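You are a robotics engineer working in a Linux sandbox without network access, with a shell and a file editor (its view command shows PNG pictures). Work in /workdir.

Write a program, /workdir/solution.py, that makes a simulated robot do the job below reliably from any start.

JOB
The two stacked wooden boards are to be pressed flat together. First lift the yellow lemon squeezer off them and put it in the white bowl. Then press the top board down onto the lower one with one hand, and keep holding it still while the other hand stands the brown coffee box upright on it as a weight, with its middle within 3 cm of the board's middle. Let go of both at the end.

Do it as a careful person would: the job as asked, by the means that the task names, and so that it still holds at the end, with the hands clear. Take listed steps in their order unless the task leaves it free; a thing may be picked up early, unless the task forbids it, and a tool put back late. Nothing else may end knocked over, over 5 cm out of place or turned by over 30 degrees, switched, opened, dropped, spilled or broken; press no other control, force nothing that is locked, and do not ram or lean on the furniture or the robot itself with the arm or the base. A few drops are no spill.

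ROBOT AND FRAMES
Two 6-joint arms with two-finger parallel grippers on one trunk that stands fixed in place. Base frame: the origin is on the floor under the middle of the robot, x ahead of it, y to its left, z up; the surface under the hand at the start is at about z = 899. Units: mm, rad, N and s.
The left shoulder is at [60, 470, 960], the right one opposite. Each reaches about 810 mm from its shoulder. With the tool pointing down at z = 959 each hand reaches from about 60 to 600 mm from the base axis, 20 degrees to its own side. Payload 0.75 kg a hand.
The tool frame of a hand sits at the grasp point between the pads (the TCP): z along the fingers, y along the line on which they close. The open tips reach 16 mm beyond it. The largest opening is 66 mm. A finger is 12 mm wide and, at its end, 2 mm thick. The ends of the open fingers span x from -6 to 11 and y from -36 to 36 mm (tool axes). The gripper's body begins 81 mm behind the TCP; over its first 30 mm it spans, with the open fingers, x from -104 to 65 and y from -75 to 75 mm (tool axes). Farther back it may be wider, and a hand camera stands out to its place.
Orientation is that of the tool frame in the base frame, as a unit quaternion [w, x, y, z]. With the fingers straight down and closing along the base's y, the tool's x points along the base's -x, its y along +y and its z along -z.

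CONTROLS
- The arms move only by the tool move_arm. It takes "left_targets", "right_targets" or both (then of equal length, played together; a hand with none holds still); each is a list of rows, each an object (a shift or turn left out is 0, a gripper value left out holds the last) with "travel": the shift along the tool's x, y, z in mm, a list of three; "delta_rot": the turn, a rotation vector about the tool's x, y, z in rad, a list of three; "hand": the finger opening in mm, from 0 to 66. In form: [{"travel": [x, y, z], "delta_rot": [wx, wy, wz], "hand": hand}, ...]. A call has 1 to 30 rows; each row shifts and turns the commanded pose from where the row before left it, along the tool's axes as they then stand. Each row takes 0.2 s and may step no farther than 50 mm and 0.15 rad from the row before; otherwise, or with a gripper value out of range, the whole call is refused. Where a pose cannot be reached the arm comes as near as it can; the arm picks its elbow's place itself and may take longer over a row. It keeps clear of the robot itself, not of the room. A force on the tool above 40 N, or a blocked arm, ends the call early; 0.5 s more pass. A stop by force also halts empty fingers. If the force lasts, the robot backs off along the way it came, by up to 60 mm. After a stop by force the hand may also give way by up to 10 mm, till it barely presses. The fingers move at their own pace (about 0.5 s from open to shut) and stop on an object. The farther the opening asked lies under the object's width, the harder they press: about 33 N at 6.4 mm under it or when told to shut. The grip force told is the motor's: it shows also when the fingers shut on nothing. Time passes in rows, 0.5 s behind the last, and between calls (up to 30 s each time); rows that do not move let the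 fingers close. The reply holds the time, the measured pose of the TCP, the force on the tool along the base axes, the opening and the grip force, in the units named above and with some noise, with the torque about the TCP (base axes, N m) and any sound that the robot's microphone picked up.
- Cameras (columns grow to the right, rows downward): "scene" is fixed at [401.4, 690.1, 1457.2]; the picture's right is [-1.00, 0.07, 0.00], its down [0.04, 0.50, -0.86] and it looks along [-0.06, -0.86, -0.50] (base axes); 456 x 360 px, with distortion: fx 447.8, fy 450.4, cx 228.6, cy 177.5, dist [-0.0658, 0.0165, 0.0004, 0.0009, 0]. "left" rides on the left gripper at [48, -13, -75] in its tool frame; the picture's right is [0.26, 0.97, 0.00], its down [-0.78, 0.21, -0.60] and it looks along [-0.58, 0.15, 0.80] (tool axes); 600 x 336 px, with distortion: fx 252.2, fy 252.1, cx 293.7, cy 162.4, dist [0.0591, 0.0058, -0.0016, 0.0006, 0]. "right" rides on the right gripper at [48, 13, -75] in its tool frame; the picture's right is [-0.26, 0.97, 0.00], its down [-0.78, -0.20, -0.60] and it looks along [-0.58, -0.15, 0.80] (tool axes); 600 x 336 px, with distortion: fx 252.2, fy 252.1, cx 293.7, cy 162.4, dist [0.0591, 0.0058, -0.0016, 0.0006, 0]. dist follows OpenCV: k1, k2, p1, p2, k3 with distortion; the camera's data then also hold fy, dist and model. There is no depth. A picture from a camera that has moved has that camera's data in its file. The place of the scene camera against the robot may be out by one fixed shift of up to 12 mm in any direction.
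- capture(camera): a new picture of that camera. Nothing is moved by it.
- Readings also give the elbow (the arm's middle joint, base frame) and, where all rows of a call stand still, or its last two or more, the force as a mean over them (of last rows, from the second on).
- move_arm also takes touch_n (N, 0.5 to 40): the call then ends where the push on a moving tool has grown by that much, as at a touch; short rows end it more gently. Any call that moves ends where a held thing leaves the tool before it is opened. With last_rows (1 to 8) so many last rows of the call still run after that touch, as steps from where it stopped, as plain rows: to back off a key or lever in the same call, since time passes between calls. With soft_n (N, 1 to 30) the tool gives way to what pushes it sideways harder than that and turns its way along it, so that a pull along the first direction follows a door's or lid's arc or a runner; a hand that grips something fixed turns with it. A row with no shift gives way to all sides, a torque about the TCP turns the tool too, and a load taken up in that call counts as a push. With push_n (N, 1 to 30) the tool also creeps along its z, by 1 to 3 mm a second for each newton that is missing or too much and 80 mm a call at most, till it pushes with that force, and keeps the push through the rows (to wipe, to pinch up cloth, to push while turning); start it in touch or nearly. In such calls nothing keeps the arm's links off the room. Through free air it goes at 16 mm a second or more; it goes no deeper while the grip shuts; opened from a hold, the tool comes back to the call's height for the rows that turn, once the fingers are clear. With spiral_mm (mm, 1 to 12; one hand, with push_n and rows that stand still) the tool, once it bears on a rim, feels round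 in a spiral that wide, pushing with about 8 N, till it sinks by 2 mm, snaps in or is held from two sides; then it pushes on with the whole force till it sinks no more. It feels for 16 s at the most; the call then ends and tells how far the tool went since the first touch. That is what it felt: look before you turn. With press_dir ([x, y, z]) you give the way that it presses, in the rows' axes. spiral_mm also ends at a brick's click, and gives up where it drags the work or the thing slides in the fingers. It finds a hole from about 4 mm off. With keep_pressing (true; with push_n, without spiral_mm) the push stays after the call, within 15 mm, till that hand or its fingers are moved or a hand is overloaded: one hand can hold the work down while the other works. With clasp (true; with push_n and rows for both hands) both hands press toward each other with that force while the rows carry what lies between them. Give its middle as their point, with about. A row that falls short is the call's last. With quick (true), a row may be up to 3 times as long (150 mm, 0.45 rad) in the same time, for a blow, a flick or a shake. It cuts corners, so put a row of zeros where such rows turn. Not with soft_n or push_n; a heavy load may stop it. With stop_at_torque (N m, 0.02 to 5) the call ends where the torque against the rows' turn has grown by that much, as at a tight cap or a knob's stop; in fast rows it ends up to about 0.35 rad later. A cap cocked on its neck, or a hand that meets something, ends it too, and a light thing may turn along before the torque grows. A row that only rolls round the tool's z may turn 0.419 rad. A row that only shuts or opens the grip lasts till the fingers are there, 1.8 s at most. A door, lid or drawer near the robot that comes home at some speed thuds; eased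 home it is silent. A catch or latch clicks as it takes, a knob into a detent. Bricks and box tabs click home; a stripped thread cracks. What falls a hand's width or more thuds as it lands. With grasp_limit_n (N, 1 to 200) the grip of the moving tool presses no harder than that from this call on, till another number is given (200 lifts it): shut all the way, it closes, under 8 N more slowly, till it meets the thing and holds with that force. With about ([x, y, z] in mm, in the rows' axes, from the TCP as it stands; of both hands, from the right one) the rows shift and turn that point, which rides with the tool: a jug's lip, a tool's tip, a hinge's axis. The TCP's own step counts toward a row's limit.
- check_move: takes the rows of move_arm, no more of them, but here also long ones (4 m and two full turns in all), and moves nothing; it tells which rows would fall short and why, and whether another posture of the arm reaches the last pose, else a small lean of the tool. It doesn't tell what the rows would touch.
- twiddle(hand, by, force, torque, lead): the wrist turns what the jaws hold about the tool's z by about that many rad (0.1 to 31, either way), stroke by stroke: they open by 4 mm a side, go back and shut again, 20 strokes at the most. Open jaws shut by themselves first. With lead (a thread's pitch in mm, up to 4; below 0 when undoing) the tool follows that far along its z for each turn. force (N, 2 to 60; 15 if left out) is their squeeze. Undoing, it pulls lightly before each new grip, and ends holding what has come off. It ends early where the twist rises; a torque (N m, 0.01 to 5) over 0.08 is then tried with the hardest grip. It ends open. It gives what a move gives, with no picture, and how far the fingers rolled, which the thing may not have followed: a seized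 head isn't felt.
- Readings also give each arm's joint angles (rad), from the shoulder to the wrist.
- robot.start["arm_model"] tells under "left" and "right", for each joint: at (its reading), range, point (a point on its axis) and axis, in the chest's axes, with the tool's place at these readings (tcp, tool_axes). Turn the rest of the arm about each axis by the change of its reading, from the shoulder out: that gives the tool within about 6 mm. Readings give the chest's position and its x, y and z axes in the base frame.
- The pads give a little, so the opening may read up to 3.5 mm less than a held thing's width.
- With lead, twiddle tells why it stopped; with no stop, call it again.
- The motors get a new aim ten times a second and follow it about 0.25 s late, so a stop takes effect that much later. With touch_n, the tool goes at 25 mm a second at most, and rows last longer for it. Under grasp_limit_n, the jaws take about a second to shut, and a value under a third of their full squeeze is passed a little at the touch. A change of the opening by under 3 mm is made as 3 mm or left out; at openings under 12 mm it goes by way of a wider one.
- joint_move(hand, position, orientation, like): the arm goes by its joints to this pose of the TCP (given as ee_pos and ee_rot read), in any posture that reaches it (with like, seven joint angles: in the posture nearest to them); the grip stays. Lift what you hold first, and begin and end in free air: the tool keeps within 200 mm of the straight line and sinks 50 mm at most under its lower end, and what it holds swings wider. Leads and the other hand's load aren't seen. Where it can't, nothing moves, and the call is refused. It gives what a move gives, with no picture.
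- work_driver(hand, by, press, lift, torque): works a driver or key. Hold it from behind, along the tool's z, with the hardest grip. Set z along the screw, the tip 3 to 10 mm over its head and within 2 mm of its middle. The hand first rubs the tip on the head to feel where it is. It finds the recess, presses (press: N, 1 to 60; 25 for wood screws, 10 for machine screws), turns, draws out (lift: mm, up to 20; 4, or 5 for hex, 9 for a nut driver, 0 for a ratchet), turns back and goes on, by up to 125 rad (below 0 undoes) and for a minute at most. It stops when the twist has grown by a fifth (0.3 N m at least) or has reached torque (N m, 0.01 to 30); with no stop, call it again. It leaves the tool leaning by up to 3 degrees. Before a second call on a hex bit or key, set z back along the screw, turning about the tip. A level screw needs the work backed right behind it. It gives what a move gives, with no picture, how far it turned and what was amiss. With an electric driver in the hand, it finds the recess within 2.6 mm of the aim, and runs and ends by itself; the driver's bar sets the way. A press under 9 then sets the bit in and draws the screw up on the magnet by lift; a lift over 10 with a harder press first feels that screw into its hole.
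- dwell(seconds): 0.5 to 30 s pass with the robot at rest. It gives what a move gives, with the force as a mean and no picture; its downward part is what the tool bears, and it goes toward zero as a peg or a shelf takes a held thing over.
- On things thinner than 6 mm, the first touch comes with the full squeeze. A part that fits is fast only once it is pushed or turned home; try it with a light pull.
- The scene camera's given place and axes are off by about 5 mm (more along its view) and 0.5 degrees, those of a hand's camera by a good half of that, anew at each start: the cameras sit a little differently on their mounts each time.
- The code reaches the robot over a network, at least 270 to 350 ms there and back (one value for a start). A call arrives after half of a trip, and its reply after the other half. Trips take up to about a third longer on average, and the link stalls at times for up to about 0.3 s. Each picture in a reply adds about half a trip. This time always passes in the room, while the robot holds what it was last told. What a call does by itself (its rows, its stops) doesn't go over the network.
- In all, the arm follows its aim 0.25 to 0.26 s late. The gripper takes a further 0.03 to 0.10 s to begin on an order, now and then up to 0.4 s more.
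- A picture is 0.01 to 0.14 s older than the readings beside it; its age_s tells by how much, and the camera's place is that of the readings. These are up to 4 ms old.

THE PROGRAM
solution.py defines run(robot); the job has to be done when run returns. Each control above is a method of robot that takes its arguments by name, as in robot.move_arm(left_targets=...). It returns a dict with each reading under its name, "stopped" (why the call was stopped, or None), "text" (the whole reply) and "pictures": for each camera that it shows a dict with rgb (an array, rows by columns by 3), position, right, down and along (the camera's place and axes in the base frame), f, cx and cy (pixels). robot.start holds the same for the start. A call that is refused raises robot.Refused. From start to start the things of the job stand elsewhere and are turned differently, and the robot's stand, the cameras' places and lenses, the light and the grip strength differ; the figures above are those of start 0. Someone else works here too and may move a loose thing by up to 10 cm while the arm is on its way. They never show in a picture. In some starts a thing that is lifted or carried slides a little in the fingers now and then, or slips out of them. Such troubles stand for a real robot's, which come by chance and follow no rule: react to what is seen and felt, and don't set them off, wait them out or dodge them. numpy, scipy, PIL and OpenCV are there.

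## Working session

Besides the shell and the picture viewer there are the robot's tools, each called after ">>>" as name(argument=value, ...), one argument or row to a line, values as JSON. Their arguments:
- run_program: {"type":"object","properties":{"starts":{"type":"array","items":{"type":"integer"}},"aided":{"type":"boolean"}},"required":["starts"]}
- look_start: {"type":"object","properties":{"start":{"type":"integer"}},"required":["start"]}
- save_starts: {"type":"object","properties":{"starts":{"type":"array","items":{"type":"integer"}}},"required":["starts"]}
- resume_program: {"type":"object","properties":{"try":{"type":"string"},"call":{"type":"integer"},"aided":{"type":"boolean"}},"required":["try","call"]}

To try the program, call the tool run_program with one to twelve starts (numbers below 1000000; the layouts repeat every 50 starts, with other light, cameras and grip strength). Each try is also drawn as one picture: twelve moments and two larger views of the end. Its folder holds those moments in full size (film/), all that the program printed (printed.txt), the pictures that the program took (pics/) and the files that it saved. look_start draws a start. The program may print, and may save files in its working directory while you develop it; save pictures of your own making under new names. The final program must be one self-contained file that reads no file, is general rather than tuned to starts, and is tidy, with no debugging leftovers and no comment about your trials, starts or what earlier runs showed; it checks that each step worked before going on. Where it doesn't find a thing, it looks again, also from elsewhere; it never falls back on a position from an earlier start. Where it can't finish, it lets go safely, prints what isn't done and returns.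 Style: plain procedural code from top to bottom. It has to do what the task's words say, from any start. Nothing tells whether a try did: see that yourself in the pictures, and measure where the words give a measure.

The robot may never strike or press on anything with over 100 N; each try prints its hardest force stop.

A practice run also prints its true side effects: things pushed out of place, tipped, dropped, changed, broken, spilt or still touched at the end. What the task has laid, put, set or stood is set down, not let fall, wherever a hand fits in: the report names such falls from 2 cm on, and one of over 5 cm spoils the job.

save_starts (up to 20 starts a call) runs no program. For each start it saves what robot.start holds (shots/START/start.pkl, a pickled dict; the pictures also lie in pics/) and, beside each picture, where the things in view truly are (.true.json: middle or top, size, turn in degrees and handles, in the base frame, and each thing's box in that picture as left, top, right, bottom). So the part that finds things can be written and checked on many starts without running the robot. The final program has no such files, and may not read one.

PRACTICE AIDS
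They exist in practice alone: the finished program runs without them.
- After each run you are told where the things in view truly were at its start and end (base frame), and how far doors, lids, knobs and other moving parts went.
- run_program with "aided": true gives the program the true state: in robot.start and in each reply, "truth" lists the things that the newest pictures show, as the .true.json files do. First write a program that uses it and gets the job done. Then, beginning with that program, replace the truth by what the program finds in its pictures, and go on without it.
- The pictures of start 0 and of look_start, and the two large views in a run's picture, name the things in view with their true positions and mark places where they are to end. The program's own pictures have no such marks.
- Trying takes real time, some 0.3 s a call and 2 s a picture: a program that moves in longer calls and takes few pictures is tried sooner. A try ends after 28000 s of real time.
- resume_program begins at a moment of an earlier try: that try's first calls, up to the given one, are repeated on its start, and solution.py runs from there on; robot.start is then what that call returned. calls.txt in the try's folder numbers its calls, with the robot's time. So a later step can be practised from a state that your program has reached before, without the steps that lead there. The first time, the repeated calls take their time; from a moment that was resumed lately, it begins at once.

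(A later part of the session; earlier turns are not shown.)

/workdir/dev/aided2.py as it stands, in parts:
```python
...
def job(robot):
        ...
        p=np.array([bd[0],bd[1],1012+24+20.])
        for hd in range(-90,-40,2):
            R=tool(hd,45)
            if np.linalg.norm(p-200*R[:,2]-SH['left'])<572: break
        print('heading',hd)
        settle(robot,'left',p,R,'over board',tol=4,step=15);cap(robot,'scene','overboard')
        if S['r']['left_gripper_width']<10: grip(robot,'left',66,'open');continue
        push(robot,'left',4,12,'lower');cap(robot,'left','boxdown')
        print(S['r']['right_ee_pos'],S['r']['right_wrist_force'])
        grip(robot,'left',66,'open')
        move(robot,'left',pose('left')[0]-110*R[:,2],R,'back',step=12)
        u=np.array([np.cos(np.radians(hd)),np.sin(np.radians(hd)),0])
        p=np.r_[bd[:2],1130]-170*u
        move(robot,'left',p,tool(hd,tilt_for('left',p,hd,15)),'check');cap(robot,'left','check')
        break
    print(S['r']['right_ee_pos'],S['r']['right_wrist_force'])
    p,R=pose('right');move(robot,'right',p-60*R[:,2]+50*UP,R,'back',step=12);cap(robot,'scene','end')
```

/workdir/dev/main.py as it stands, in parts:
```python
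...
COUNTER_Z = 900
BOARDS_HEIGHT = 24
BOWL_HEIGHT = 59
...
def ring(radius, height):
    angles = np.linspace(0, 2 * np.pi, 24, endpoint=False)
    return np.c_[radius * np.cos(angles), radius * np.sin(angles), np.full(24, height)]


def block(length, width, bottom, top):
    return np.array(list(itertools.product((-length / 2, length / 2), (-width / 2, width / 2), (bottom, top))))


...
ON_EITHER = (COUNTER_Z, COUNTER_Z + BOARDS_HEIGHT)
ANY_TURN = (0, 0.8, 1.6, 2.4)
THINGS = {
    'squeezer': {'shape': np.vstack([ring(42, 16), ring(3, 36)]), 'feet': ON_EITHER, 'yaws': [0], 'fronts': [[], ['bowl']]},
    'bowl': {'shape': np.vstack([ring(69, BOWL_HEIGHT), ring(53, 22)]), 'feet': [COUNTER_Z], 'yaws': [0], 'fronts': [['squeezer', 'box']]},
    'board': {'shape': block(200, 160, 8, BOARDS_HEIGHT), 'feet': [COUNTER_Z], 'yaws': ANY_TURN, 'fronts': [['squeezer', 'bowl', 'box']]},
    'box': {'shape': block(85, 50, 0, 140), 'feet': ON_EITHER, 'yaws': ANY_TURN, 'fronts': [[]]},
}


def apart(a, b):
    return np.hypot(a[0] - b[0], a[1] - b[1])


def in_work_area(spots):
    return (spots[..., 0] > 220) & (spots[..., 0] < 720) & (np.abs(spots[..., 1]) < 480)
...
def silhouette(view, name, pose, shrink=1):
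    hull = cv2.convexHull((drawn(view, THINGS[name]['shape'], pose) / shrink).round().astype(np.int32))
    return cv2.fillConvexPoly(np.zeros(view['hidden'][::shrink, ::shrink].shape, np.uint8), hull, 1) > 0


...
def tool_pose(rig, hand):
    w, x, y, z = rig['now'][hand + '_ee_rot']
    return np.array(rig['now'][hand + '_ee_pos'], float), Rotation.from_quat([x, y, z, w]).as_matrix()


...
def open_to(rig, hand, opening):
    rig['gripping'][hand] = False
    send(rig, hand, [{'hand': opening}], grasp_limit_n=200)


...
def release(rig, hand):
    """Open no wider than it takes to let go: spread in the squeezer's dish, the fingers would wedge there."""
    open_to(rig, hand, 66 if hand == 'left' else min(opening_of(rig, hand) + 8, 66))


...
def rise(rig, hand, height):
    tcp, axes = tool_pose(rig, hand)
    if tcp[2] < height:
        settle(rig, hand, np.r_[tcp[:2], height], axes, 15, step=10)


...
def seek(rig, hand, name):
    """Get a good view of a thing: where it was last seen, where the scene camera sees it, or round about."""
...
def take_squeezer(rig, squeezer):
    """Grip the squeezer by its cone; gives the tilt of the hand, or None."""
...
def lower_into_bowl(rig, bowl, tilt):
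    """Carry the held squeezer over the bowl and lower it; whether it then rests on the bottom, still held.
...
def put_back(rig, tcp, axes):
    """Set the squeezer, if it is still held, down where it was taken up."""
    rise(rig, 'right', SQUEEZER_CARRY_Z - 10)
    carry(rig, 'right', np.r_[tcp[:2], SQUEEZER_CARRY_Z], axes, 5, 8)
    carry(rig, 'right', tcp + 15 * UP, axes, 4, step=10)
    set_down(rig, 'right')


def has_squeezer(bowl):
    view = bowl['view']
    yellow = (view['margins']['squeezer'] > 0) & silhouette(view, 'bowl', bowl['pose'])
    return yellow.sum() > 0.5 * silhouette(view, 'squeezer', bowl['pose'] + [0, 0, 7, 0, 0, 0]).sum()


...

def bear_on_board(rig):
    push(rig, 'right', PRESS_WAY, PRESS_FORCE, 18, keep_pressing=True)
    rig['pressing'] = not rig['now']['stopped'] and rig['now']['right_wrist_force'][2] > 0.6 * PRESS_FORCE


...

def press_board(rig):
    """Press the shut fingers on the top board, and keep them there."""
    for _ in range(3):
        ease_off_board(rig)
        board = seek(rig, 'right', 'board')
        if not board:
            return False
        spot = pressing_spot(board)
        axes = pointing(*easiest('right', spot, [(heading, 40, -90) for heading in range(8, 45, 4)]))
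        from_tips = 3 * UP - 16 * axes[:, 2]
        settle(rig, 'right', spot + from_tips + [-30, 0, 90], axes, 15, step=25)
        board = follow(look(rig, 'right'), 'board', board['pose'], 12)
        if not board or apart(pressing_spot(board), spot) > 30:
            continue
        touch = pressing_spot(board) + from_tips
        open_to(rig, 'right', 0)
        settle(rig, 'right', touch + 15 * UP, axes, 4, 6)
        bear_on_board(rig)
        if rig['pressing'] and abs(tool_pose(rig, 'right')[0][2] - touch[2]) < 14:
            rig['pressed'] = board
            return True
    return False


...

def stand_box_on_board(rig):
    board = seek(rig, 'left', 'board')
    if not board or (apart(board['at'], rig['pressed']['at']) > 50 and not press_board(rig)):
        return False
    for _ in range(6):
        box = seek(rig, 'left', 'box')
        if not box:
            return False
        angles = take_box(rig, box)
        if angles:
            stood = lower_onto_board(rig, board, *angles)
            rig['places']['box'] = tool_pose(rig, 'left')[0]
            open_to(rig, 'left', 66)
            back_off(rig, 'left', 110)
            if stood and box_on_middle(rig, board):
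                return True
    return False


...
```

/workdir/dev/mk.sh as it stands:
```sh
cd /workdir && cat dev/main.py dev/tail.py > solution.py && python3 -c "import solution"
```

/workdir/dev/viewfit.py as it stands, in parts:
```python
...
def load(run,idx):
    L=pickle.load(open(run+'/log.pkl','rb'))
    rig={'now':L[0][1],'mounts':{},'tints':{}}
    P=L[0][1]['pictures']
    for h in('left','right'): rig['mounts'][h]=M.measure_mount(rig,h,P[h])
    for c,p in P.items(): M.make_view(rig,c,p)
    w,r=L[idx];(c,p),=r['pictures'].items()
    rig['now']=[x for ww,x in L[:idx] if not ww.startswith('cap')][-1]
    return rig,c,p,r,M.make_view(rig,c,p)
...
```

```bash
cd /workdir && export OMP_NUM_THREADS=1 OPENBLAS_NUM_THREADS=1 && python3 - <<'E'
s=open('dev/main.py').read()
def rep(a,b,n=1):
    global s
    assert s.count(a)==n,(a,s.count(a))
    s=s.replace(a,b)
def between(a,b,new):
    global s
    i=s.index(a);j=s.index(b,i);s=s[:i]+new+s[j:]
between("THINGS = {","def apart(",'''THINGS = {
    'squeezer': {'shape': np.vstack([ring(33, 0), ring(42, 16), ring(3, 36)]),
                 'feet': ON_EITHER, 'yaws': [0], 'fronts': [[], ['bowl']]},
    'bowl': {'shape': np.vstack([ring(53, 22), ring(69, BOWL_HEIGHT)]),
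             'feet': [COUNTER_Z], 'yaws': [0], 'fronts': [['squeezer', 'box']]},
    'board': {'shape': block(200, 160, 8, BOARDS_HEIGHT),
              'feet': [COUNTER_Z], 'yaws': ANY_TURN, 'fronts': [['squeezer', 'bowl', 'box']]},
    'box': {'shape': block(85, 50, 0, 140),
            'feet': ON_EITHER, 'yaws': ANY_TURN, 'fronts': [[]]},
}


''')
between("def has_squeezer(","def bear_on_board(",'''def move_squeezer(rig, squeezer, bowl):
    """One attempt, which ends with the hand open and clear; whether the squeezer was set down in the bowl."""
    laid = False
    tilt = take_squeezer(rig, squeezer)
    if tilt:
        taken = tool_pose(rig, 'right')
        laid = lower_into_bowl(rig, bowl, tilt)
        if not laid:
            put_back(rig, *taken)
        rig['places']['squeezer'] = tool_pose(rig, 'right')[0]
    if rig['gripping']['right']:
        release(rig, 'right')
    rise(rig, 'right', COUNTER_Z + 140)
    open_to(rig, 'right', 66)
    return laid


def has_squeezer(bowl):
    view = bowl['view']
    yellow = (view['margins']['squeezer'] > 0) & silhouette(view, 'bowl', bowl['pose'])
    return yellow.sum() > 0.5 * silhouette(view, 'squeezer', bowl['pose'] + [0, 0, 7, 0, 0, 0]).sum()


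def put_squeezer_in_bowl(rig):
    """A squeezer that has slipped from the fingers is taken up again and set down, wherever it fell."""
    bowl = seek(rig, 'right', 'bowl')
    for _ in range(8):
        squeezer = bowl and seek(rig, 'right', 'squeezer')
        if not squeezer:
            break
        laid = move_squeezer(rig, squeezer, bowl)
        bowl = seek(rig, 'right', 'bowl')
        if laid and (not bowl or has_squeezer(bowl)):
            return True
    return bool(bowl) and has_squeezer(bowl)


''')
open('dev/main.py','w').write(s)
import glob,pickle,numpy as np
o=[]
for run in sorted(glob.glob('runs/01[189]*')):
    L=pickle.load(open(run+'/log.pkl','rb'));mv=[(w,r) for w,r in L[1:] if not w.startswith('cap')]
    i=[k for k,(w,r) in enumerate(mv) if w.startswith('press_board')]
    j=[k for k,(w,r) in enumerate(mv) if w.startswith('stand_box_on_board') and 'seek' not in w]
    if i and j:
        seg=[r for w,r in mv[i[-1]:j[-1]+2]];F=[r['right_wrist_force'][2] for r in seg];P=np.array([r['right_ee_pos'] for r in seg])
        o.append('%.0f-%.0f/%.1f'%(min(F),max(F),np.ptp(P,axis=0).max()))
print(' '.join(o))
E
sed -n '/^# Looking for things/,$p' dev/main.py | sed -n '1,95p'; awk 'length>125' dev/main.py | wc -l
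```

```text
18-20/0.9 18-20/0.5 18-20/0.7 18-22/0.5 17-20/1.0 18-21/0.4 19-22/0.8 18-22/1.1 19-20/0.6 18-21/0.5 18-20/0.4 19-21/0.5 18-21/0.4 17-20/1.1 18-21/0.5 17-20/0.7 18-20/0.9 18-20/0.5 19-22/1.1 18-21/0.9
# Looking for things and closing in on them

def aim_camera(rig, hand, target, distance):
    """Place the hand so that its camera has the target in free view."""
    mount = rig['mounts'][hand]
    sight = np.linalg.solve(mount['matrix'], [*AHEAD, 1])
    offset = mount['place'] + distance * sight / np.linalg.norm(sight)
    heading = bearing(hand, target) if hand == 'right' else bearing(hand, target) / 2 - 45
    poses = []
    for axes in (pointing(heading, tilt) for tilt in range(10, 46, 3)):
        tcp = target - axes @ offset
        poses.append((np.r_[tcp[:2], max(tcp[2], COUNTER_Z + 190)], axes))
    settle(rig, hand, *min(poses, key=lambda pose: stretch(hand, *pose)), 30, step=25)


def seek(rig, hand, name):
    """Get a good view of a thing: where it was last seen, where the scene camera sees it, or round about."""
    height = np.mean(THINGS[name]['feet']) + THINGS[name]['shape'][:, 2].mean()
    own_side = ([300, -60], [650, 420]) if hand == 'left' else ([300, -400], [650, 200])
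    for detour in (0, 0), (0, 0), (70, 0), (0, 70), (0, -70), (-70, 0), (0, 200), (0, -200), (0, 0):
        believed = rig['places'][name]
        aim_camera(rig, hand, np.r_[np.clip(believed[:2] + detour, *own_side), height], 370 if name == 'board' else 290)
        fit = find(look(rig, hand), name)
        confirmed = fit and fit['seen'] > 0.6 and apart(fit['at'], believed) < 80
        if not confirmed:
            fit = best_of([fit, find(look(rig, 'scene'), name)])
        if fit:
            rig['places'][name] = fit['at']
        if confirmed:
            return fit
    return None


def close_in(rig, hand, name, fit, height, axes, far, near, play):
    """Bring the open fingers round a thing, measuring it anew from two stand-offs; False if it has moved."""
    planned = fit['at']
    for stand_off, within, height_within, shift in ((far, 8, 15, 15), (near, 3, 6, 5)):
        for _ in range(3):
            aimed = fit['at']
            settle(rig, hand, aimed + height * UP + stand_off, axes, within, height_within)
            fit = follow(look(rig, hand), name, fit['pose'], shift, rise=0.7 * shift)
            if not fit:
                return False
            rig['places'][name] = fit['at']
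            if apart(fit['at'], planned) > 28:
                return False
            if apart(fit['at'], aimed) < shift + 3:
                break
    settle(rig, hand, fit['at'] + height * UP, axes, play, step=8)
    return apart(tool_pose(rig, hand)[0], fit['at']) < 3 * play


# The steps of the job

def take_squeezer(rig, squeezer):
    """Grip the squeezer by its cone; gives the tilt of the hand, or None."""
    place = squeezer['at'] + SQUEEZER_GRIP_HEIGHT * UP
    heading, tilt = easiest('right', place, [(bearing('right', place), tilt) for tilt in range(20, 56, 2)])
    axes = pointing(heading, tilt)
    open_to(rig, 'right', 52)
    far, near = axes @ [22, 0, -62], 18 * UP - axes @ [-6, 0, 8] * LEVEL
    if close_in(rig, 'right', 'squeezer', squeezer, SQUEEZER_GRIP_HEIGHT, axes, far, near, 2):
        grip(rig, 'right', 15)
        if holds(rig, 'right') and 28 < opening_of(rig, 'right') < 44:
            return tilt
    return None


def lower_into_bowl(rig, bowl, tilt):
    """Carry the held squeezer over the bowl and lower it; whether it then rests on the bottom, still held.

    The load hides most of the bowl. So a doubt about its place counts, unless a free look has cleared it before.
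    """
    over = np.r_[bowl['at'][:2], SQUEEZER_CARRY_Z]
    axes = pointing(*easiest('right', over, [(bearing('right', over), t) for t in range(max(tilt - 12, 20), 56, 2)]))
    rise(rig, 'right', SQUEEZER_CARRY_Z + 5)
    if not carry(rig, 'right', over, axes, 5, 8, step=25):
        return False
    below = follow(look(rig, 'right'), 'bowl', bowl['pose'], 12)
    if not below or apart(below['at'], over) > 20:
        if all(apart(over, doubted) > 12 for doubted in rig['doubts']):
            rig['doubts'].append(over)
            return False
        below = bowl
    bottom = below['at'] + (SQUEEZER_GRIP_HEIGHT + 7) * UP
    carry(rig, 'right', bottom + 15 * UP, axes, 4, step=10)
    return set_down(rig, 'right') and tool_pose(rig, 'right')[0][2] < bottom[2] + 18


def put_back(rig, tcp, axes):
    """Set the squeezer, if it is still held, down where it was taken up."""
    rise(rig, 'right', SQUEEZER_CARRY_Z - 10)
    carry(rig, 'right', np.r_[tcp[:2], SQUEEZER_CARRY_Z], axes, 5, 8)
    carry(rig, 'right', tcp + 15 * UP, axes, 4, step=10)
    set_down(rig, 'right')
0
```

```bash
cd /workdir && wc -l dev/main.py && sed -n 1,260p dev/main.py
```

```text
714 dev/main.py
"""Put the lemon squeezer in the bowl, hold the top board down and stand the coffee box on it.

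The right hand moves the squeezer and presses the board, the left hand moves the box. Things are
found by their colour and by fitting their shape to the outline in a picture. As the arms are soft,
each place is measured against the hand that goes there, and again from close by.
Lengths are in mm, headings and tilts in degrees.
"""
import itertools

import cv2
import numpy as np
from scipy.ndimage import map_coordinates
from scipy.optimize import least_squares, minimize
from scipy.spatial.transform import Rotation

UP = np.array([0.0, 0.0, 1.0])
LEVEL = np.array([1.0, 1.0, 0.0])
COUNTER_Z = 900
BOARDS_HEIGHT = 24
BOWL_HEIGHT = 59
SQUEEZER_GRIP_HEIGHT = 26
SQUEEZER_CARRY_Z = COUNTER_Z + BOWL_HEIGHT + SQUEEZER_GRIP_HEIGHT + 30
BOX_GRIP_HEIGHT = 105
PRESS_FORCE = 15
# A soft arm that presses straight down creeps outward, so the press leans back against that.
PRESS_WAY = np.array([-0.14, -0.14, -0.98])
SHOULDERS = {'left': np.array([60.0, 470, 960]), 'right': np.array([60.0, -470, 960])}
EASY_REACH = 572

# Outline of one finger as its hand's camera sees it, in tool axes, for an opening of 0.
FINGER = np.array([[14.4, 17.1, -14], [9.3, 0.2, 16.6], [-1.2, 0.1, 16.6], [-15.7, 4.1, -24]])

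# A place in a hand's picture (column, row) that the fingers leave free.
AHEAD = (294, 100)


# Shapes

def ring(radius, height):
    angles = np.linspace(0, 2 * np.pi, 24, endpoint=False)
    return np.c_[radius * np.cos(angles), radius * np.sin(angles), np.full(24, height)]


def block(length, width, bottom, top):
    return np.array(list(itertools.product((-length / 2, length / 2), (-width / 2, width / 2), (bottom, top))))


# For each thing: the points that span its coloured part, the heights on which it may stand,
# the turns from which a search starts, and the groups of things that may stand in front of it.
ON_EITHER = (COUNTER_Z, COUNTER_Z + BOARDS_HEIGHT)
ANY_TURN = (0, 0.8, 1.6, 2.4)
THINGS = {
    'squeezer': {'shape': np.vstack([ring(33, 0), ring(42, 16), ring(3, 36)]),
                 'feet': ON_EITHER, 'yaws': [0], 'fronts': [[], ['bowl']]},
    'bowl': {'shape': np.vstack([ring(53, 22), ring(69, BOWL_HEIGHT)]),
             'feet': [COUNTER_Z], 'yaws': [0], 'fronts': [['squeezer', 'box']]},
    'board': {'shape': block(200, 160, 8, BOARDS_HEIGHT),
              'feet': [COUNTER_Z], 'yaws': ANY_TURN, 'fronts': [['squeezer', 'bowl', 'box']]},
    'box': {'shape': block(85, 50, 0, 140),
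            'feet': ON_EITHER, 'yaws': ANY_TURN, 'fronts': [[]]},
}


def apart(a, b):
    return np.hypot(a[0] - b[0], a[1] - b[1])


def in_work_area(spots):
    return (spots[..., 0] > 220) & (spots[..., 0] < 720) & (np.abs(spots[..., 1]) < 480)


# Pictures

def straighten(picture):
    """The picture without its distortion, its lens matrix, its blank border and its axes."""
    lens = np.array([[picture['f'], 0, picture['cx']], [0, picture['fy'], picture['cy']], [0, 0, 1]])
    dist = np.array(picture['dist'], float)
    rgb = cv2.GaussianBlur(cv2.undistort(picture['rgb'], lens, dist).astype(np.float32), (0, 0), 0.8)
    blank = cv2.undistort(np.full(rgb.shape[:2], 255, np.uint8), lens, dist) < 255
    return rgb, lens, blank, np.array([picture['right'], picture['down'], picture['along']], float)


def pixels(matrix, points):
    projected = points @ matrix.T
    return projected[..., :2] / np.maximum(projected[..., 2:], 1.0)


def sample(image, uv):
    return map_coordinates(image, [uv[..., 1], uv[..., 0]], order=1, mode='nearest')


def on_plane(view, uv, height):
    rays = np.concatenate([uv, np.ones_like(uv[..., :1])], -1) @ np.linalg.inv(view['matrix']).T
    return view['eye'] + rays * (height - view['eye'][2]) / np.minimum(rays[..., 2:], -1e-5)


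def finger_outlines(opening):
    finger = FINGER + [0, opening / 2, 0]
    return np.array([finger, finger[::-1] * [1, -1, 1]])


def measure_mount(rig, hand, picture):
    """Find where a hand's camera truly sits on the tool, from the outline of the dark fingers."""
    rgb, lens, _, camera_axes = straighten(picture)
    tcp, axes = tool_pose(rig, hand)
    turn, told = camera_axes @ axes, axes.T @ (picture['position'] - tcp)
    shade = np.sqrt(rgb.max(2))
    outlines = finger_outlines(opening_of(rig, hand))
    along = np.linspace(0.1, 0.9, 8)[:, None, None, None]
    points = (outlines[:, :-1] * (1 - along) + outlines[:, 1:] * along).reshape(-1, 3)
    sides = np.tile(np.diff(pixels(lens @ turn, outlines - told), axis=1).reshape(-1, 2), (len(along), 1))
    outward = np.c_[-sides[:, 1], sides[:, 0]] / np.linalg.norm(sides, axis=1, keepdims=True)
    place = told
    for step, gap in ((1.5, 3.0), (0.3, 1.5)):
        places = place + step * np.array(list(itertools.product(range(-8, 9), repeat=3)))
        uv = pixels(lens @ turn, points - places[:, None])
        contrast = sample(shade, uv + gap * outward) - sample(shade, uv - gap * outward)
        place = places[contrast.sum(1).argmax()]
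    return {'turn': turn, 'matrix': lens @ turn, 'told': told, 'place': place}


def colour_margins(red, yellow, light):
    """By how much each pixel suits each thing (above 0) or doesn't; colours are log ratios against the counter's."""
    hue = red - np.interp(yellow, [-0.3, 0, 0.4, 0.8, 2.4], [-0.3, 0, 0.13, 0.18, 0.25])
    rules = {
        'squeezer': [(-0.11 - hue) / 0.2, (yellow + 0.7 * light - 0.2) / 0.5, (light + 1.2) / 0.4],
        'bowl': [(-0.1 - 0.6 * red - 0.4 * yellow - 0.2 * light) / 0.12, (0.2 - yellow) / 0.2, (light + 0.8) / 0.4],
        'board': [(0.13 - np.abs(hue)) / 0.2, (yellow + light - 0.3) / 0.5, (light + 1.1) / 0.4],
        'box': [(hue - 0.05) / 0.14, (0.7 - red) / 0.2, (1.8 - yellow) / 0.6, (-0.45 - light) / 0.5, (light + 1.9) / 0.4],
    }
    margins = {name: np.min(rule, 0).astype(np.float32) for name, rule in rules.items()}
    margins['box'] = cv2.morphologyEx(margins['box'], cv2.MORPH_CLOSE, np.ones((7, 7)))
    return margins


def make_view(rig, camera, picture):
    rgb, lens, hidden, camera_axes = straighten(picture)
    eye = pivot = np.array(picture['position'], float)
    mount = rig['mounts'].get(camera)
    if mount:
        axes = camera_axes.T @ mount['turn']
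        pivot = eye - axes @ mount['told']
        eye = pivot + axes @ mount['place']
        cover = hidden.astype(np.uint8)
        for uv in pixels(mount['matrix'], finger_outlines(opening_of(rig, camera)) - mount['place']):
            uv[[0, 3]] += 8 * (uv[[0, 3]] - uv[[1, 2]])
            cv2.fillPoly(cover, [uv.round().astype(np.int32)], 1)
        hidden = cv2.dilate(cover, np.ones((7, 7))) > 0
    view = {'matrix': lens @ camera_axes, 'eye': eye, 'pivot': pivot, 'hidden': hidden, 'lean': 0.04 if mount else 0.01}
    r, g, b = np.log(rgb + 4).transpose(2, 0, 1)
    red, yellow, light = r - g, g - b, np.maximum(r, g)
    light -= np.percentile(light[~hidden], 75)
    if camera not in rig['tints']:
        spots = on_plane(view, np.indices(hidden.shape)[::-1].transpose(1, 2, 0), COUNTER_Z)
        counter = in_work_area(spots) & ~hidden & (light > -0.7) & (yellow < 0.9)
        rig['tints'][camera] = np.median(red[counter]), np.median(yellow[counter])
    view['margins'] = colour_margins(red - rig['tints'][camera][0], yellow - rig['tints'][camera][1], light)
    view['dark'] = light < -0.85
    return view


def look(rig, camera):
    return make_view(rig, camera, rig['robot'].capture(camera=camera)['pictures'][camera])


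# Finding things. A pose is x, y, z of the foot, the yaw, and two angles by which the camera leans unknowingly.

def drawn(view, points, pose):
    placed = points @ Rotation.from_rotvec(pose[3] * UP).as_matrix().T + pose[:3]
    leaned = (placed - view['pivot']) @ Rotation.from_rotvec([pose[4], pose[5], 0]).as_matrix().T
    return pixels(view['matrix'], leaned + view['pivot'] - view['eye'])


def silhouette(view, name, pose, shrink=1):
    hull = cv2.convexHull((drawn(view, THINGS[name]['shape'], pose) / shrink).round().astype(np.int32))
    return cv2.fillConvexPoly(np.zeros(view['hidden'][::shrink, ::shrink].shape, np.uint8), hull, 1) > 0


def readings(view, name):
    """Ways to read a view for a thing: its colour as it is, looser and stricter, since glare shifts it.

    Each has the match of the pixels, from 0 to 1, and those that tell nothing, as something may stand in front.
    """
    for slack, others in itertools.product((0, 0.4, -0.4, 0.8), THINGS[name]['fronts']):
        match = np.clip(0.5 + view['margins'][name] + slack, 0, 1)
        fronts = [view['margins'][other] > 0 for other in others] + [view['dark'] & (name != 'box')]
        front = cv2.morphologyEx((np.any(fronts, 0) & (match < 0.5)).astype(np.uint8), cv2.MORPH_OPEN, np.ones((7, 7)))
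        yield dict(view, match=match, unknown=view['hidden'] | (front > 0))


def fit_area(view, name, start, span):
    """Shift and turn a thing's shape till it covers its colour best."""
    votes = np.where(view['unknown'], -0.1, 2 * view['match'] - 1)[::3, ::3]
    steps = np.diag(np.r_[span, 0, 0])[:4]

    def cost(change):
        return 2 * change @ change - votes[silhouette(view, name, start + change @ steps, 3)].sum()

    options = {'initial_simplex': np.eye(5)[:, :4] - 0.2, 'xatol': 0.05, 'fatol': 2}
    return start + minimize(cost, np.zeros(4), method='Nelder-Mead', options=options).x @ steps


def outline(view, name, pose):
    """Points along the outline of a thing's shape, and the outward direction in the picture at each."""
    shape = THINGS[name]['shape']
    uv = drawn(view, shape, pose)
    loop = cv2.convexHull(uv.astype(np.float32), returnPoints=False)[:, 0]
    loop = np.r_[loop, loop[0]]
    sides = np.diff(uv[loop], axis=0)
    way = np.r_[0, np.cumsum(np.linalg.norm(sides, axis=1))]
    marks = np.arange(0, way[-1], max(3, way[-1] / 600))
    points = np.array([np.interp(marks, way, shape[loop, axis]) for axis in range(3)]).T
    sides = sides[np.searchsorted(way, marks, side='right') - 1]
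    return points, np.c_[sides[:, 1], -sides[:, 0]] / np.linalg.norm(sides, axis=1, keepdims=True)


def fit_outline(view, name, pose, expected, spread):
    """Draw a thing's outline onto the edges of its colour; None where the picture doesn't bear it out."""
    match, unknown = view['match'], view['unknown']
    unsure = cv2.dilate(unknown.astype(np.float32), np.ones((3, 3)))
    unsure[:3] = unsure[-3:] = unsure[:, :3] = unsure[:, -3:] = 1
    for reach in (14, 8, 4, 3):
        points, outward = outline(view, name, pose)
        uv = drawn(view, points, pose)
        offsets = np.arange(-reach, reach + 0.1, 0.25)
        across = outward[:, None]
        lines = uv[:, None] + offsets[:, None] * across
        drop = sum(sample(match, lines - gap * across) - sample(match, lines + gap * across) for gap in (0.7, 2)) / 2
        drop *= sample(unsure, lines) == 0
        best = np.arange(len(uv)), (drop * (1 - 0.3 * (offsets / reach) ** 2)).argmax(1)
        seen = sample(unsure, uv) == 0
        used = seen & (drop[best] > 0.2)
        if used.sum() < 10:
            return None
        points, outward, edge = points[used], outward[used], lines[best][used]

        def misses(trial):
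            return ((drawn(view, points, trial) - edge) * outward).sum(1)

        def residuals(trial):
            miss = misses(trial) * 3 / reach
            return np.r_[np.sign(miss) * np.sqrt(np.log1p(miss ** 2)) * reach / 9, (trial - expected) / spread]

        pose = least_squares(residuals, pose, x_scale=[5, 5, 5, 0.05, 0.03, 0.03], max_nfev=12).x
    inside = silhouette(view, name, pose) & ~unknown
    filled = (match[inside] > 0.5).sum() / max(inside.sum(), 1)
    edged = (np.abs(misses(pose)) < 2).sum() / seen.sum()
    strain = np.linalg.norm((pose - expected) / spread)
    if filled < 0.7 or edged < 0.6 or strain > 4.5:
        return None
    return {'pose': pose, 'at': pose[:3], 'seen': seen.mean(), 'view': view,
            'score': filled * edged * np.sqrt(seen.mean()) - 0.01 * strain ** 2}


def best_of(fits):
    return max(filter(None, fits), key=lambda fit: fit['score'], default=None)


def best_reading(view, name, fits_in):
    """The best fit from the readings of a view, which are tried in turn till one is convincing."""
```

```bash
cd /workdir && sed -n 260,520p dev/main.py
```

```text
    """The best fit from the readings of a view, which are tried in turn till one is convincing."""
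    best = None
    for reading in readings(view, name):
        best = best_of([best, *fits_in(reading)])
        if best and best['score'] > 0.75 * np.sqrt(best['seen']):
            break
    return best


def fits_on_patches(view, name):
    thing = THINGS[name]
    spread = [300, 300, 6 + np.ptp(thing['feet']) / 3, 3, view['lean'], view['lean']]
    patches = ((view['match'] > 0.5) & ~view['unknown']).astype(np.uint8)
    _, _, stats, middles = cv2.connectedComponentsWithStats(cv2.morphologyEx(patches, cv2.MORPH_OPEN, np.ones((3, 3))))
    for area, middle in zip(stats[1:, cv2.CC_STAT_AREA], middles[1:]):
        for height, yaw in itertools.product(thing['feet'], thing['yaws']):
            spot = on_plane(view, middle, height + thing['shape'][:, 2].mean())
            start = np.array([spot[0], spot[1], height, yaw, 0, 0])
            if area > 40 and in_work_area(spot) and area > 0.15 * silhouette(view, name, start).sum():
                pose = fit_area(view, name, start, [30, 30, 0, 0.5])
                fit = fit_outline(view, name, pose, np.r_[pose[:2], np.mean(thing['feet']), pose[3:]], spread)
                if fit and fit['seen'] > 0.45 and fit['score'] > max(0.58, 0.66 * np.sqrt(fit['seen'])):
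                    yield fit


def find(view, name):
    """Search the whole work area in a view for a thing."""
    return best_reading(view, name, lambda reading: fits_on_patches(reading, name))


def fit_near(view, name, expected, spread):
    def fits_in(reading):
        starts = expected, fit_area(reading, name, expected, spread[:4])
        return [fit_outline(reading, name, start, expected, spread) for start in starts]

    return best_reading(view, name, fits_in)


def follow(view, name, pose, shift, rise=6):
    """Find a thing again, even if it is mostly hidden, about as far from a known pose as is given."""
    return fit_near(view, name, np.r_[pose[:4], 0, 0], [shift, shift, rise, 0.07, view['lean'], view['lean']])


def crossing(*fits):
    """One place from the fits of several cameras, each of which tells its distance better than its direction."""
    sights = [(fit['at'] - fit['view']['eye']) * LEVEL for fit in fits]
    weights = [np.outer(sight, sight) / (sight @ sight) + 0.1 * np.eye(3) for sight in sights]
    return np.linalg.solve(sum(weights), sum(weight @ fit['at'] for weight, fit in zip(weights, fits)))


# Moving

def tool_pose(rig, hand):
    w, x, y, z = rig['now'][hand + '_ee_rot']
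    return np.array(rig['now'][hand + '_ee_pos'], float), Rotation.from_quat([x, y, z, w]).as_matrix()


def yaw_of(rig, hand):
    along = tool_pose(rig, hand)[1][:, 2]
    return np.arctan2(along[1], along[0])


def opening_of(rig, hand):
    return rig['now'][hand + '_gripper_width']


def holds(rig, hand):
    return rig['gripping'][hand] and opening_of(rig, hand) > 1.5


def pointing(heading, tilt, roll=0):
    """Tool axes with the fingers tilted from straight down toward a heading."""
    return Rotation.from_euler('ZYZ', [heading, 180 - tilt, roll], degrees=True).as_matrix()


def bearing(hand, place):
    return np.degrees(np.arctan2(place[1] - SHOULDERS[hand][1], place[0] - SHOULDERS[hand][0]))


def stretch(hand, tcp, axes):
    """How far the wrist would lie beyond its easy reach from the shoulder; 0 within it."""
    return max(0, np.linalg.norm(tcp - 200 * axes[:, 2] - SHOULDERS[hand]) - EASY_REACH)


def easiest(hand, tcp, choices):
    """The first (heading, tilt[, roll]) with which the hand reaches a place with ease, else the nearest to it."""
    return min(choices, key=lambda angles: stretch(hand, tcp, pointing(*angles)))


def send(rig, hand, rows, **options):
    rig['now'] = rig['robot'].move_arm(**{hand + '_targets': rows}, **options)
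    stopped = rig['now']['stopped']
    if stopped and 'left the tool' in stopped:
        rig['gripping'][hand] = False
    if stopped or hand == 'right':
        rig['pressing'] = False


def move(rig, hand, tcp, axes, step=25):
    """Go straight toward a pose by as much as the measured pose lacks."""
    start, start_axes = tool_pose(rig, hand)
    turn = Rotation.from_matrix(start_axes.T @ axes).as_rotvec()
    count = int(np.clip(np.ceil(max(np.linalg.norm(tcp - start) / step, np.linalg.norm(turn) / 0.12)), 1, 30))
    rows = []
    for row in range(count):
        row_axes = start_axes @ Rotation.from_rotvec(turn * row / count).as_matrix()
        rows.append({'travel': (row_axes.T @ (tcp - start) / count).tolist(), 'delta_rot': (turn / count).tolist()})
    send(rig, hand, rows)


def settle(rig, hand, tcp, axes, within, height_within=None, step=15):
    """Move on against the joints' friction till the hand is at a pose, or rests on something above it."""
    held = holds(rig, hand)
    for _ in range(9):
        move(rig, hand, tcp, axes, step)
        reached = tool_pose(rig, hand)[0]
        above = reached[2] - tcp[2]
        if apart(reached, tcp) < within and abs(above) < (height_within or within):
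            return
        if (above > 0 and rig['now'][hand + '_wrist_force'][2] > 14) or (held and not holds(rig, hand)):
            return


def carry(rig, hand, *goal, **options):
    """Settle with a held thing; whether it is still in the fingers."""
    if holds(rig, hand):
        settle(rig, hand, *goal, **options)
    return holds(rig, hand)


def open_to(rig, hand, opening):
    rig['gripping'][hand] = False
    send(rig, hand, [{'hand': opening}], grasp_limit_n=200)


def grip(rig, hand, force):
    rig['gripping'][hand] = True
    send(rig, hand, [{'hand': 0}], grasp_limit_n=force)


def release(rig, hand):
    """Open no wider than it takes to let go: spread in the squeezer's dish, the fingers would wedge there."""
    open_to(rig, hand, 66 if hand == 'left' else min(opening_of(rig, hand) + 8, 66))


def push(rig, hand, way, force, rows, **options):
    send(rig, hand, [{}] * rows, push_n=force, press_dir=(tool_pose(rig, hand)[1].T @ way).tolist(), **options)


def set_down(rig, hand):
    """Lower a held thing gently till it sinks no more; whether it is still in the fingers then."""
    for _ in range(8):
        height = tool_pose(rig, hand)[0][2]
        if holds(rig, hand):
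            push(rig, hand, -UP, 3, 14)
        if height - tool_pose(rig, hand)[0][2] < 4:
            break
    return holds(rig, hand)


def rise(rig, hand, height):
    tcp, axes = tool_pose(rig, hand)
    if tcp[2] < height:
        settle(rig, hand, np.r_[tcp[:2], height], axes, 15, step=10)


def back_off(rig, hand, distance):
    tcp, axes = tool_pose(rig, hand)
    settle(rig, hand, tcp - distance * axes[:, 2], axes, 15, step=12)


# Looking for things and closing in on them

def aim_camera(rig, hand, target, distance):
    """Place the hand so that its camera has the target in free view."""
    mount = rig['mounts'][hand]
    sight = np.linalg.solve(mount['matrix'], [*AHEAD, 1])
    offset = mount['place'] + distance * sight / np.linalg.norm(sight)
    heading = bearing(hand, target) if hand == 'right' else bearing(hand, target) / 2 - 45
    poses = []
    for axes in (pointing(heading, tilt) for tilt in range(10, 46, 3)):
        tcp = target - axes @ offset
        poses.append((np.r_[tcp[:2], max(tcp[2], COUNTER_Z + 190)], axes))
    settle(rig, hand, *min(poses, key=lambda pose: stretch(hand, *pose)), 30, step=25)


def seek(rig, hand, name):
    """Get a good view of a thing: where it was last seen, where the scene camera sees it, or round about."""
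    height = np.mean(THINGS[name]['feet']) + THINGS[name]['shape'][:, 2].mean()
    own_side = ([300, -60], [650, 420]) if hand == 'left' else ([300, -400], [650, 200])
    for detour in (0, 0), (0, 0), (70, 0), (0, 70), (0, -70), (-70, 0), (0, 200), (0, -200), (0, 0):
        believed = rig['places'][name]
        aim_camera(rig, hand, np.r_[np.clip(believed[:2] + detour, *own_side), height], 370 if name == 'board' else 290)
        fit = find(look(rig, hand), name)
        confirmed = fit and fit['seen'] > 0.6 and apart(fit['at'], believed) < 80
        if not confirmed:
            fit = best_of([fit, find(look(rig, 'scene'), name)])
        if fit:
            rig['places'][name] = fit['at']
        if confirmed:
            return fit
    return None


def close_in(rig, hand, name, fit, height, axes, far, near, play):
    """Bring the open fingers round a thing, measuring it anew from two stand-offs; False if it has moved."""
    planned = fit['at']
    for stand_off, within, height_within, shift in ((far, 8, 15, 15), (near, 3, 6, 5)):
        for _ in range(3):
            aimed = fit['at']
            settle(rig, hand, aimed + height * UP + stand_off, axes, within, height_within)
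            fit = follow(look(rig, hand), name, fit['pose'], shift, rise=0.7 * shift)
            if not fit:
                return False
            rig['places'][name] = fit['at']
            if apart(fit['at'], planned) > 28:
                return False
            if apart(fit['at'], aimed) < shift + 3:
                break
    settle(rig, hand, fit['at'] + height * UP, axes, play, step=8)
    return apart(tool_pose(rig, hand)[0], fit['at']) < 3 * play


# The steps of the job

def take_squeezer(rig, squeezer):
    """Grip the squeezer by its cone; gives the tilt of the hand, or None."""
    place = squeezer['at'] + SQUEEZER_GRIP_HEIGHT * UP
    heading, tilt = easiest('right', place, [(bearing('right', place), tilt) for tilt in range(20, 56, 2)])
    axes = pointing(heading, tilt)
    open_to(rig, 'right', 52)
    far, near = axes @ [22, 0, -62], 18 * UP - axes @ [-6, 0, 8] * LEVEL
    if close_in(rig, 'right', 'squeezer', squeezer, SQUEEZER_GRIP_HEIGHT, axes, far, near, 2):
        grip(rig, 'right', 15)
        if holds(rig, 'right') and 28 < opening_of(rig, 'right') < 44:
            return tilt
    return None


def lower_into_bowl(rig, bowl, tilt):
    """Carry the held squeezer over the bowl and lower it; whether it then rests on the bottom, still held.

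    The load hides most of the bowl. So a doubt about its place counts, unless a free look has cleared it before.
    """
    over = np.r_[bowl['at'][:2], SQUEEZER_CARRY_Z]
    axes = pointing(*easiest('right', over, [(bearing('right', over), t) for t in range(max(tilt - 12, 20), 56, 2)]))
    rise(rig, 'right', SQUEEZER_CARRY_Z + 5)
    if not carry(rig, 'right', over, axes, 5, 8, step=25):
        return False
    below = follow(look(rig, 'right'), 'bowl', bowl['pose'], 12)
    if not below or apart(below['at'], over) > 20:
        if all(apart(over, doubted) > 12 for doubted in rig['doubts']):
            rig['doubts'].append(over)
            return False
        below = bowl
    bottom = below['at'] + (SQUEEZER_GRIP_HEIGHT + 7) * UP
    carry(rig, 'right', bottom + 15 * UP, axes, 4, step=10)
    return set_down(rig, 'right') and tool_pose(rig, 'right')[0][2] < bottom[2] + 18


def put_back(rig, tcp, axes):
```

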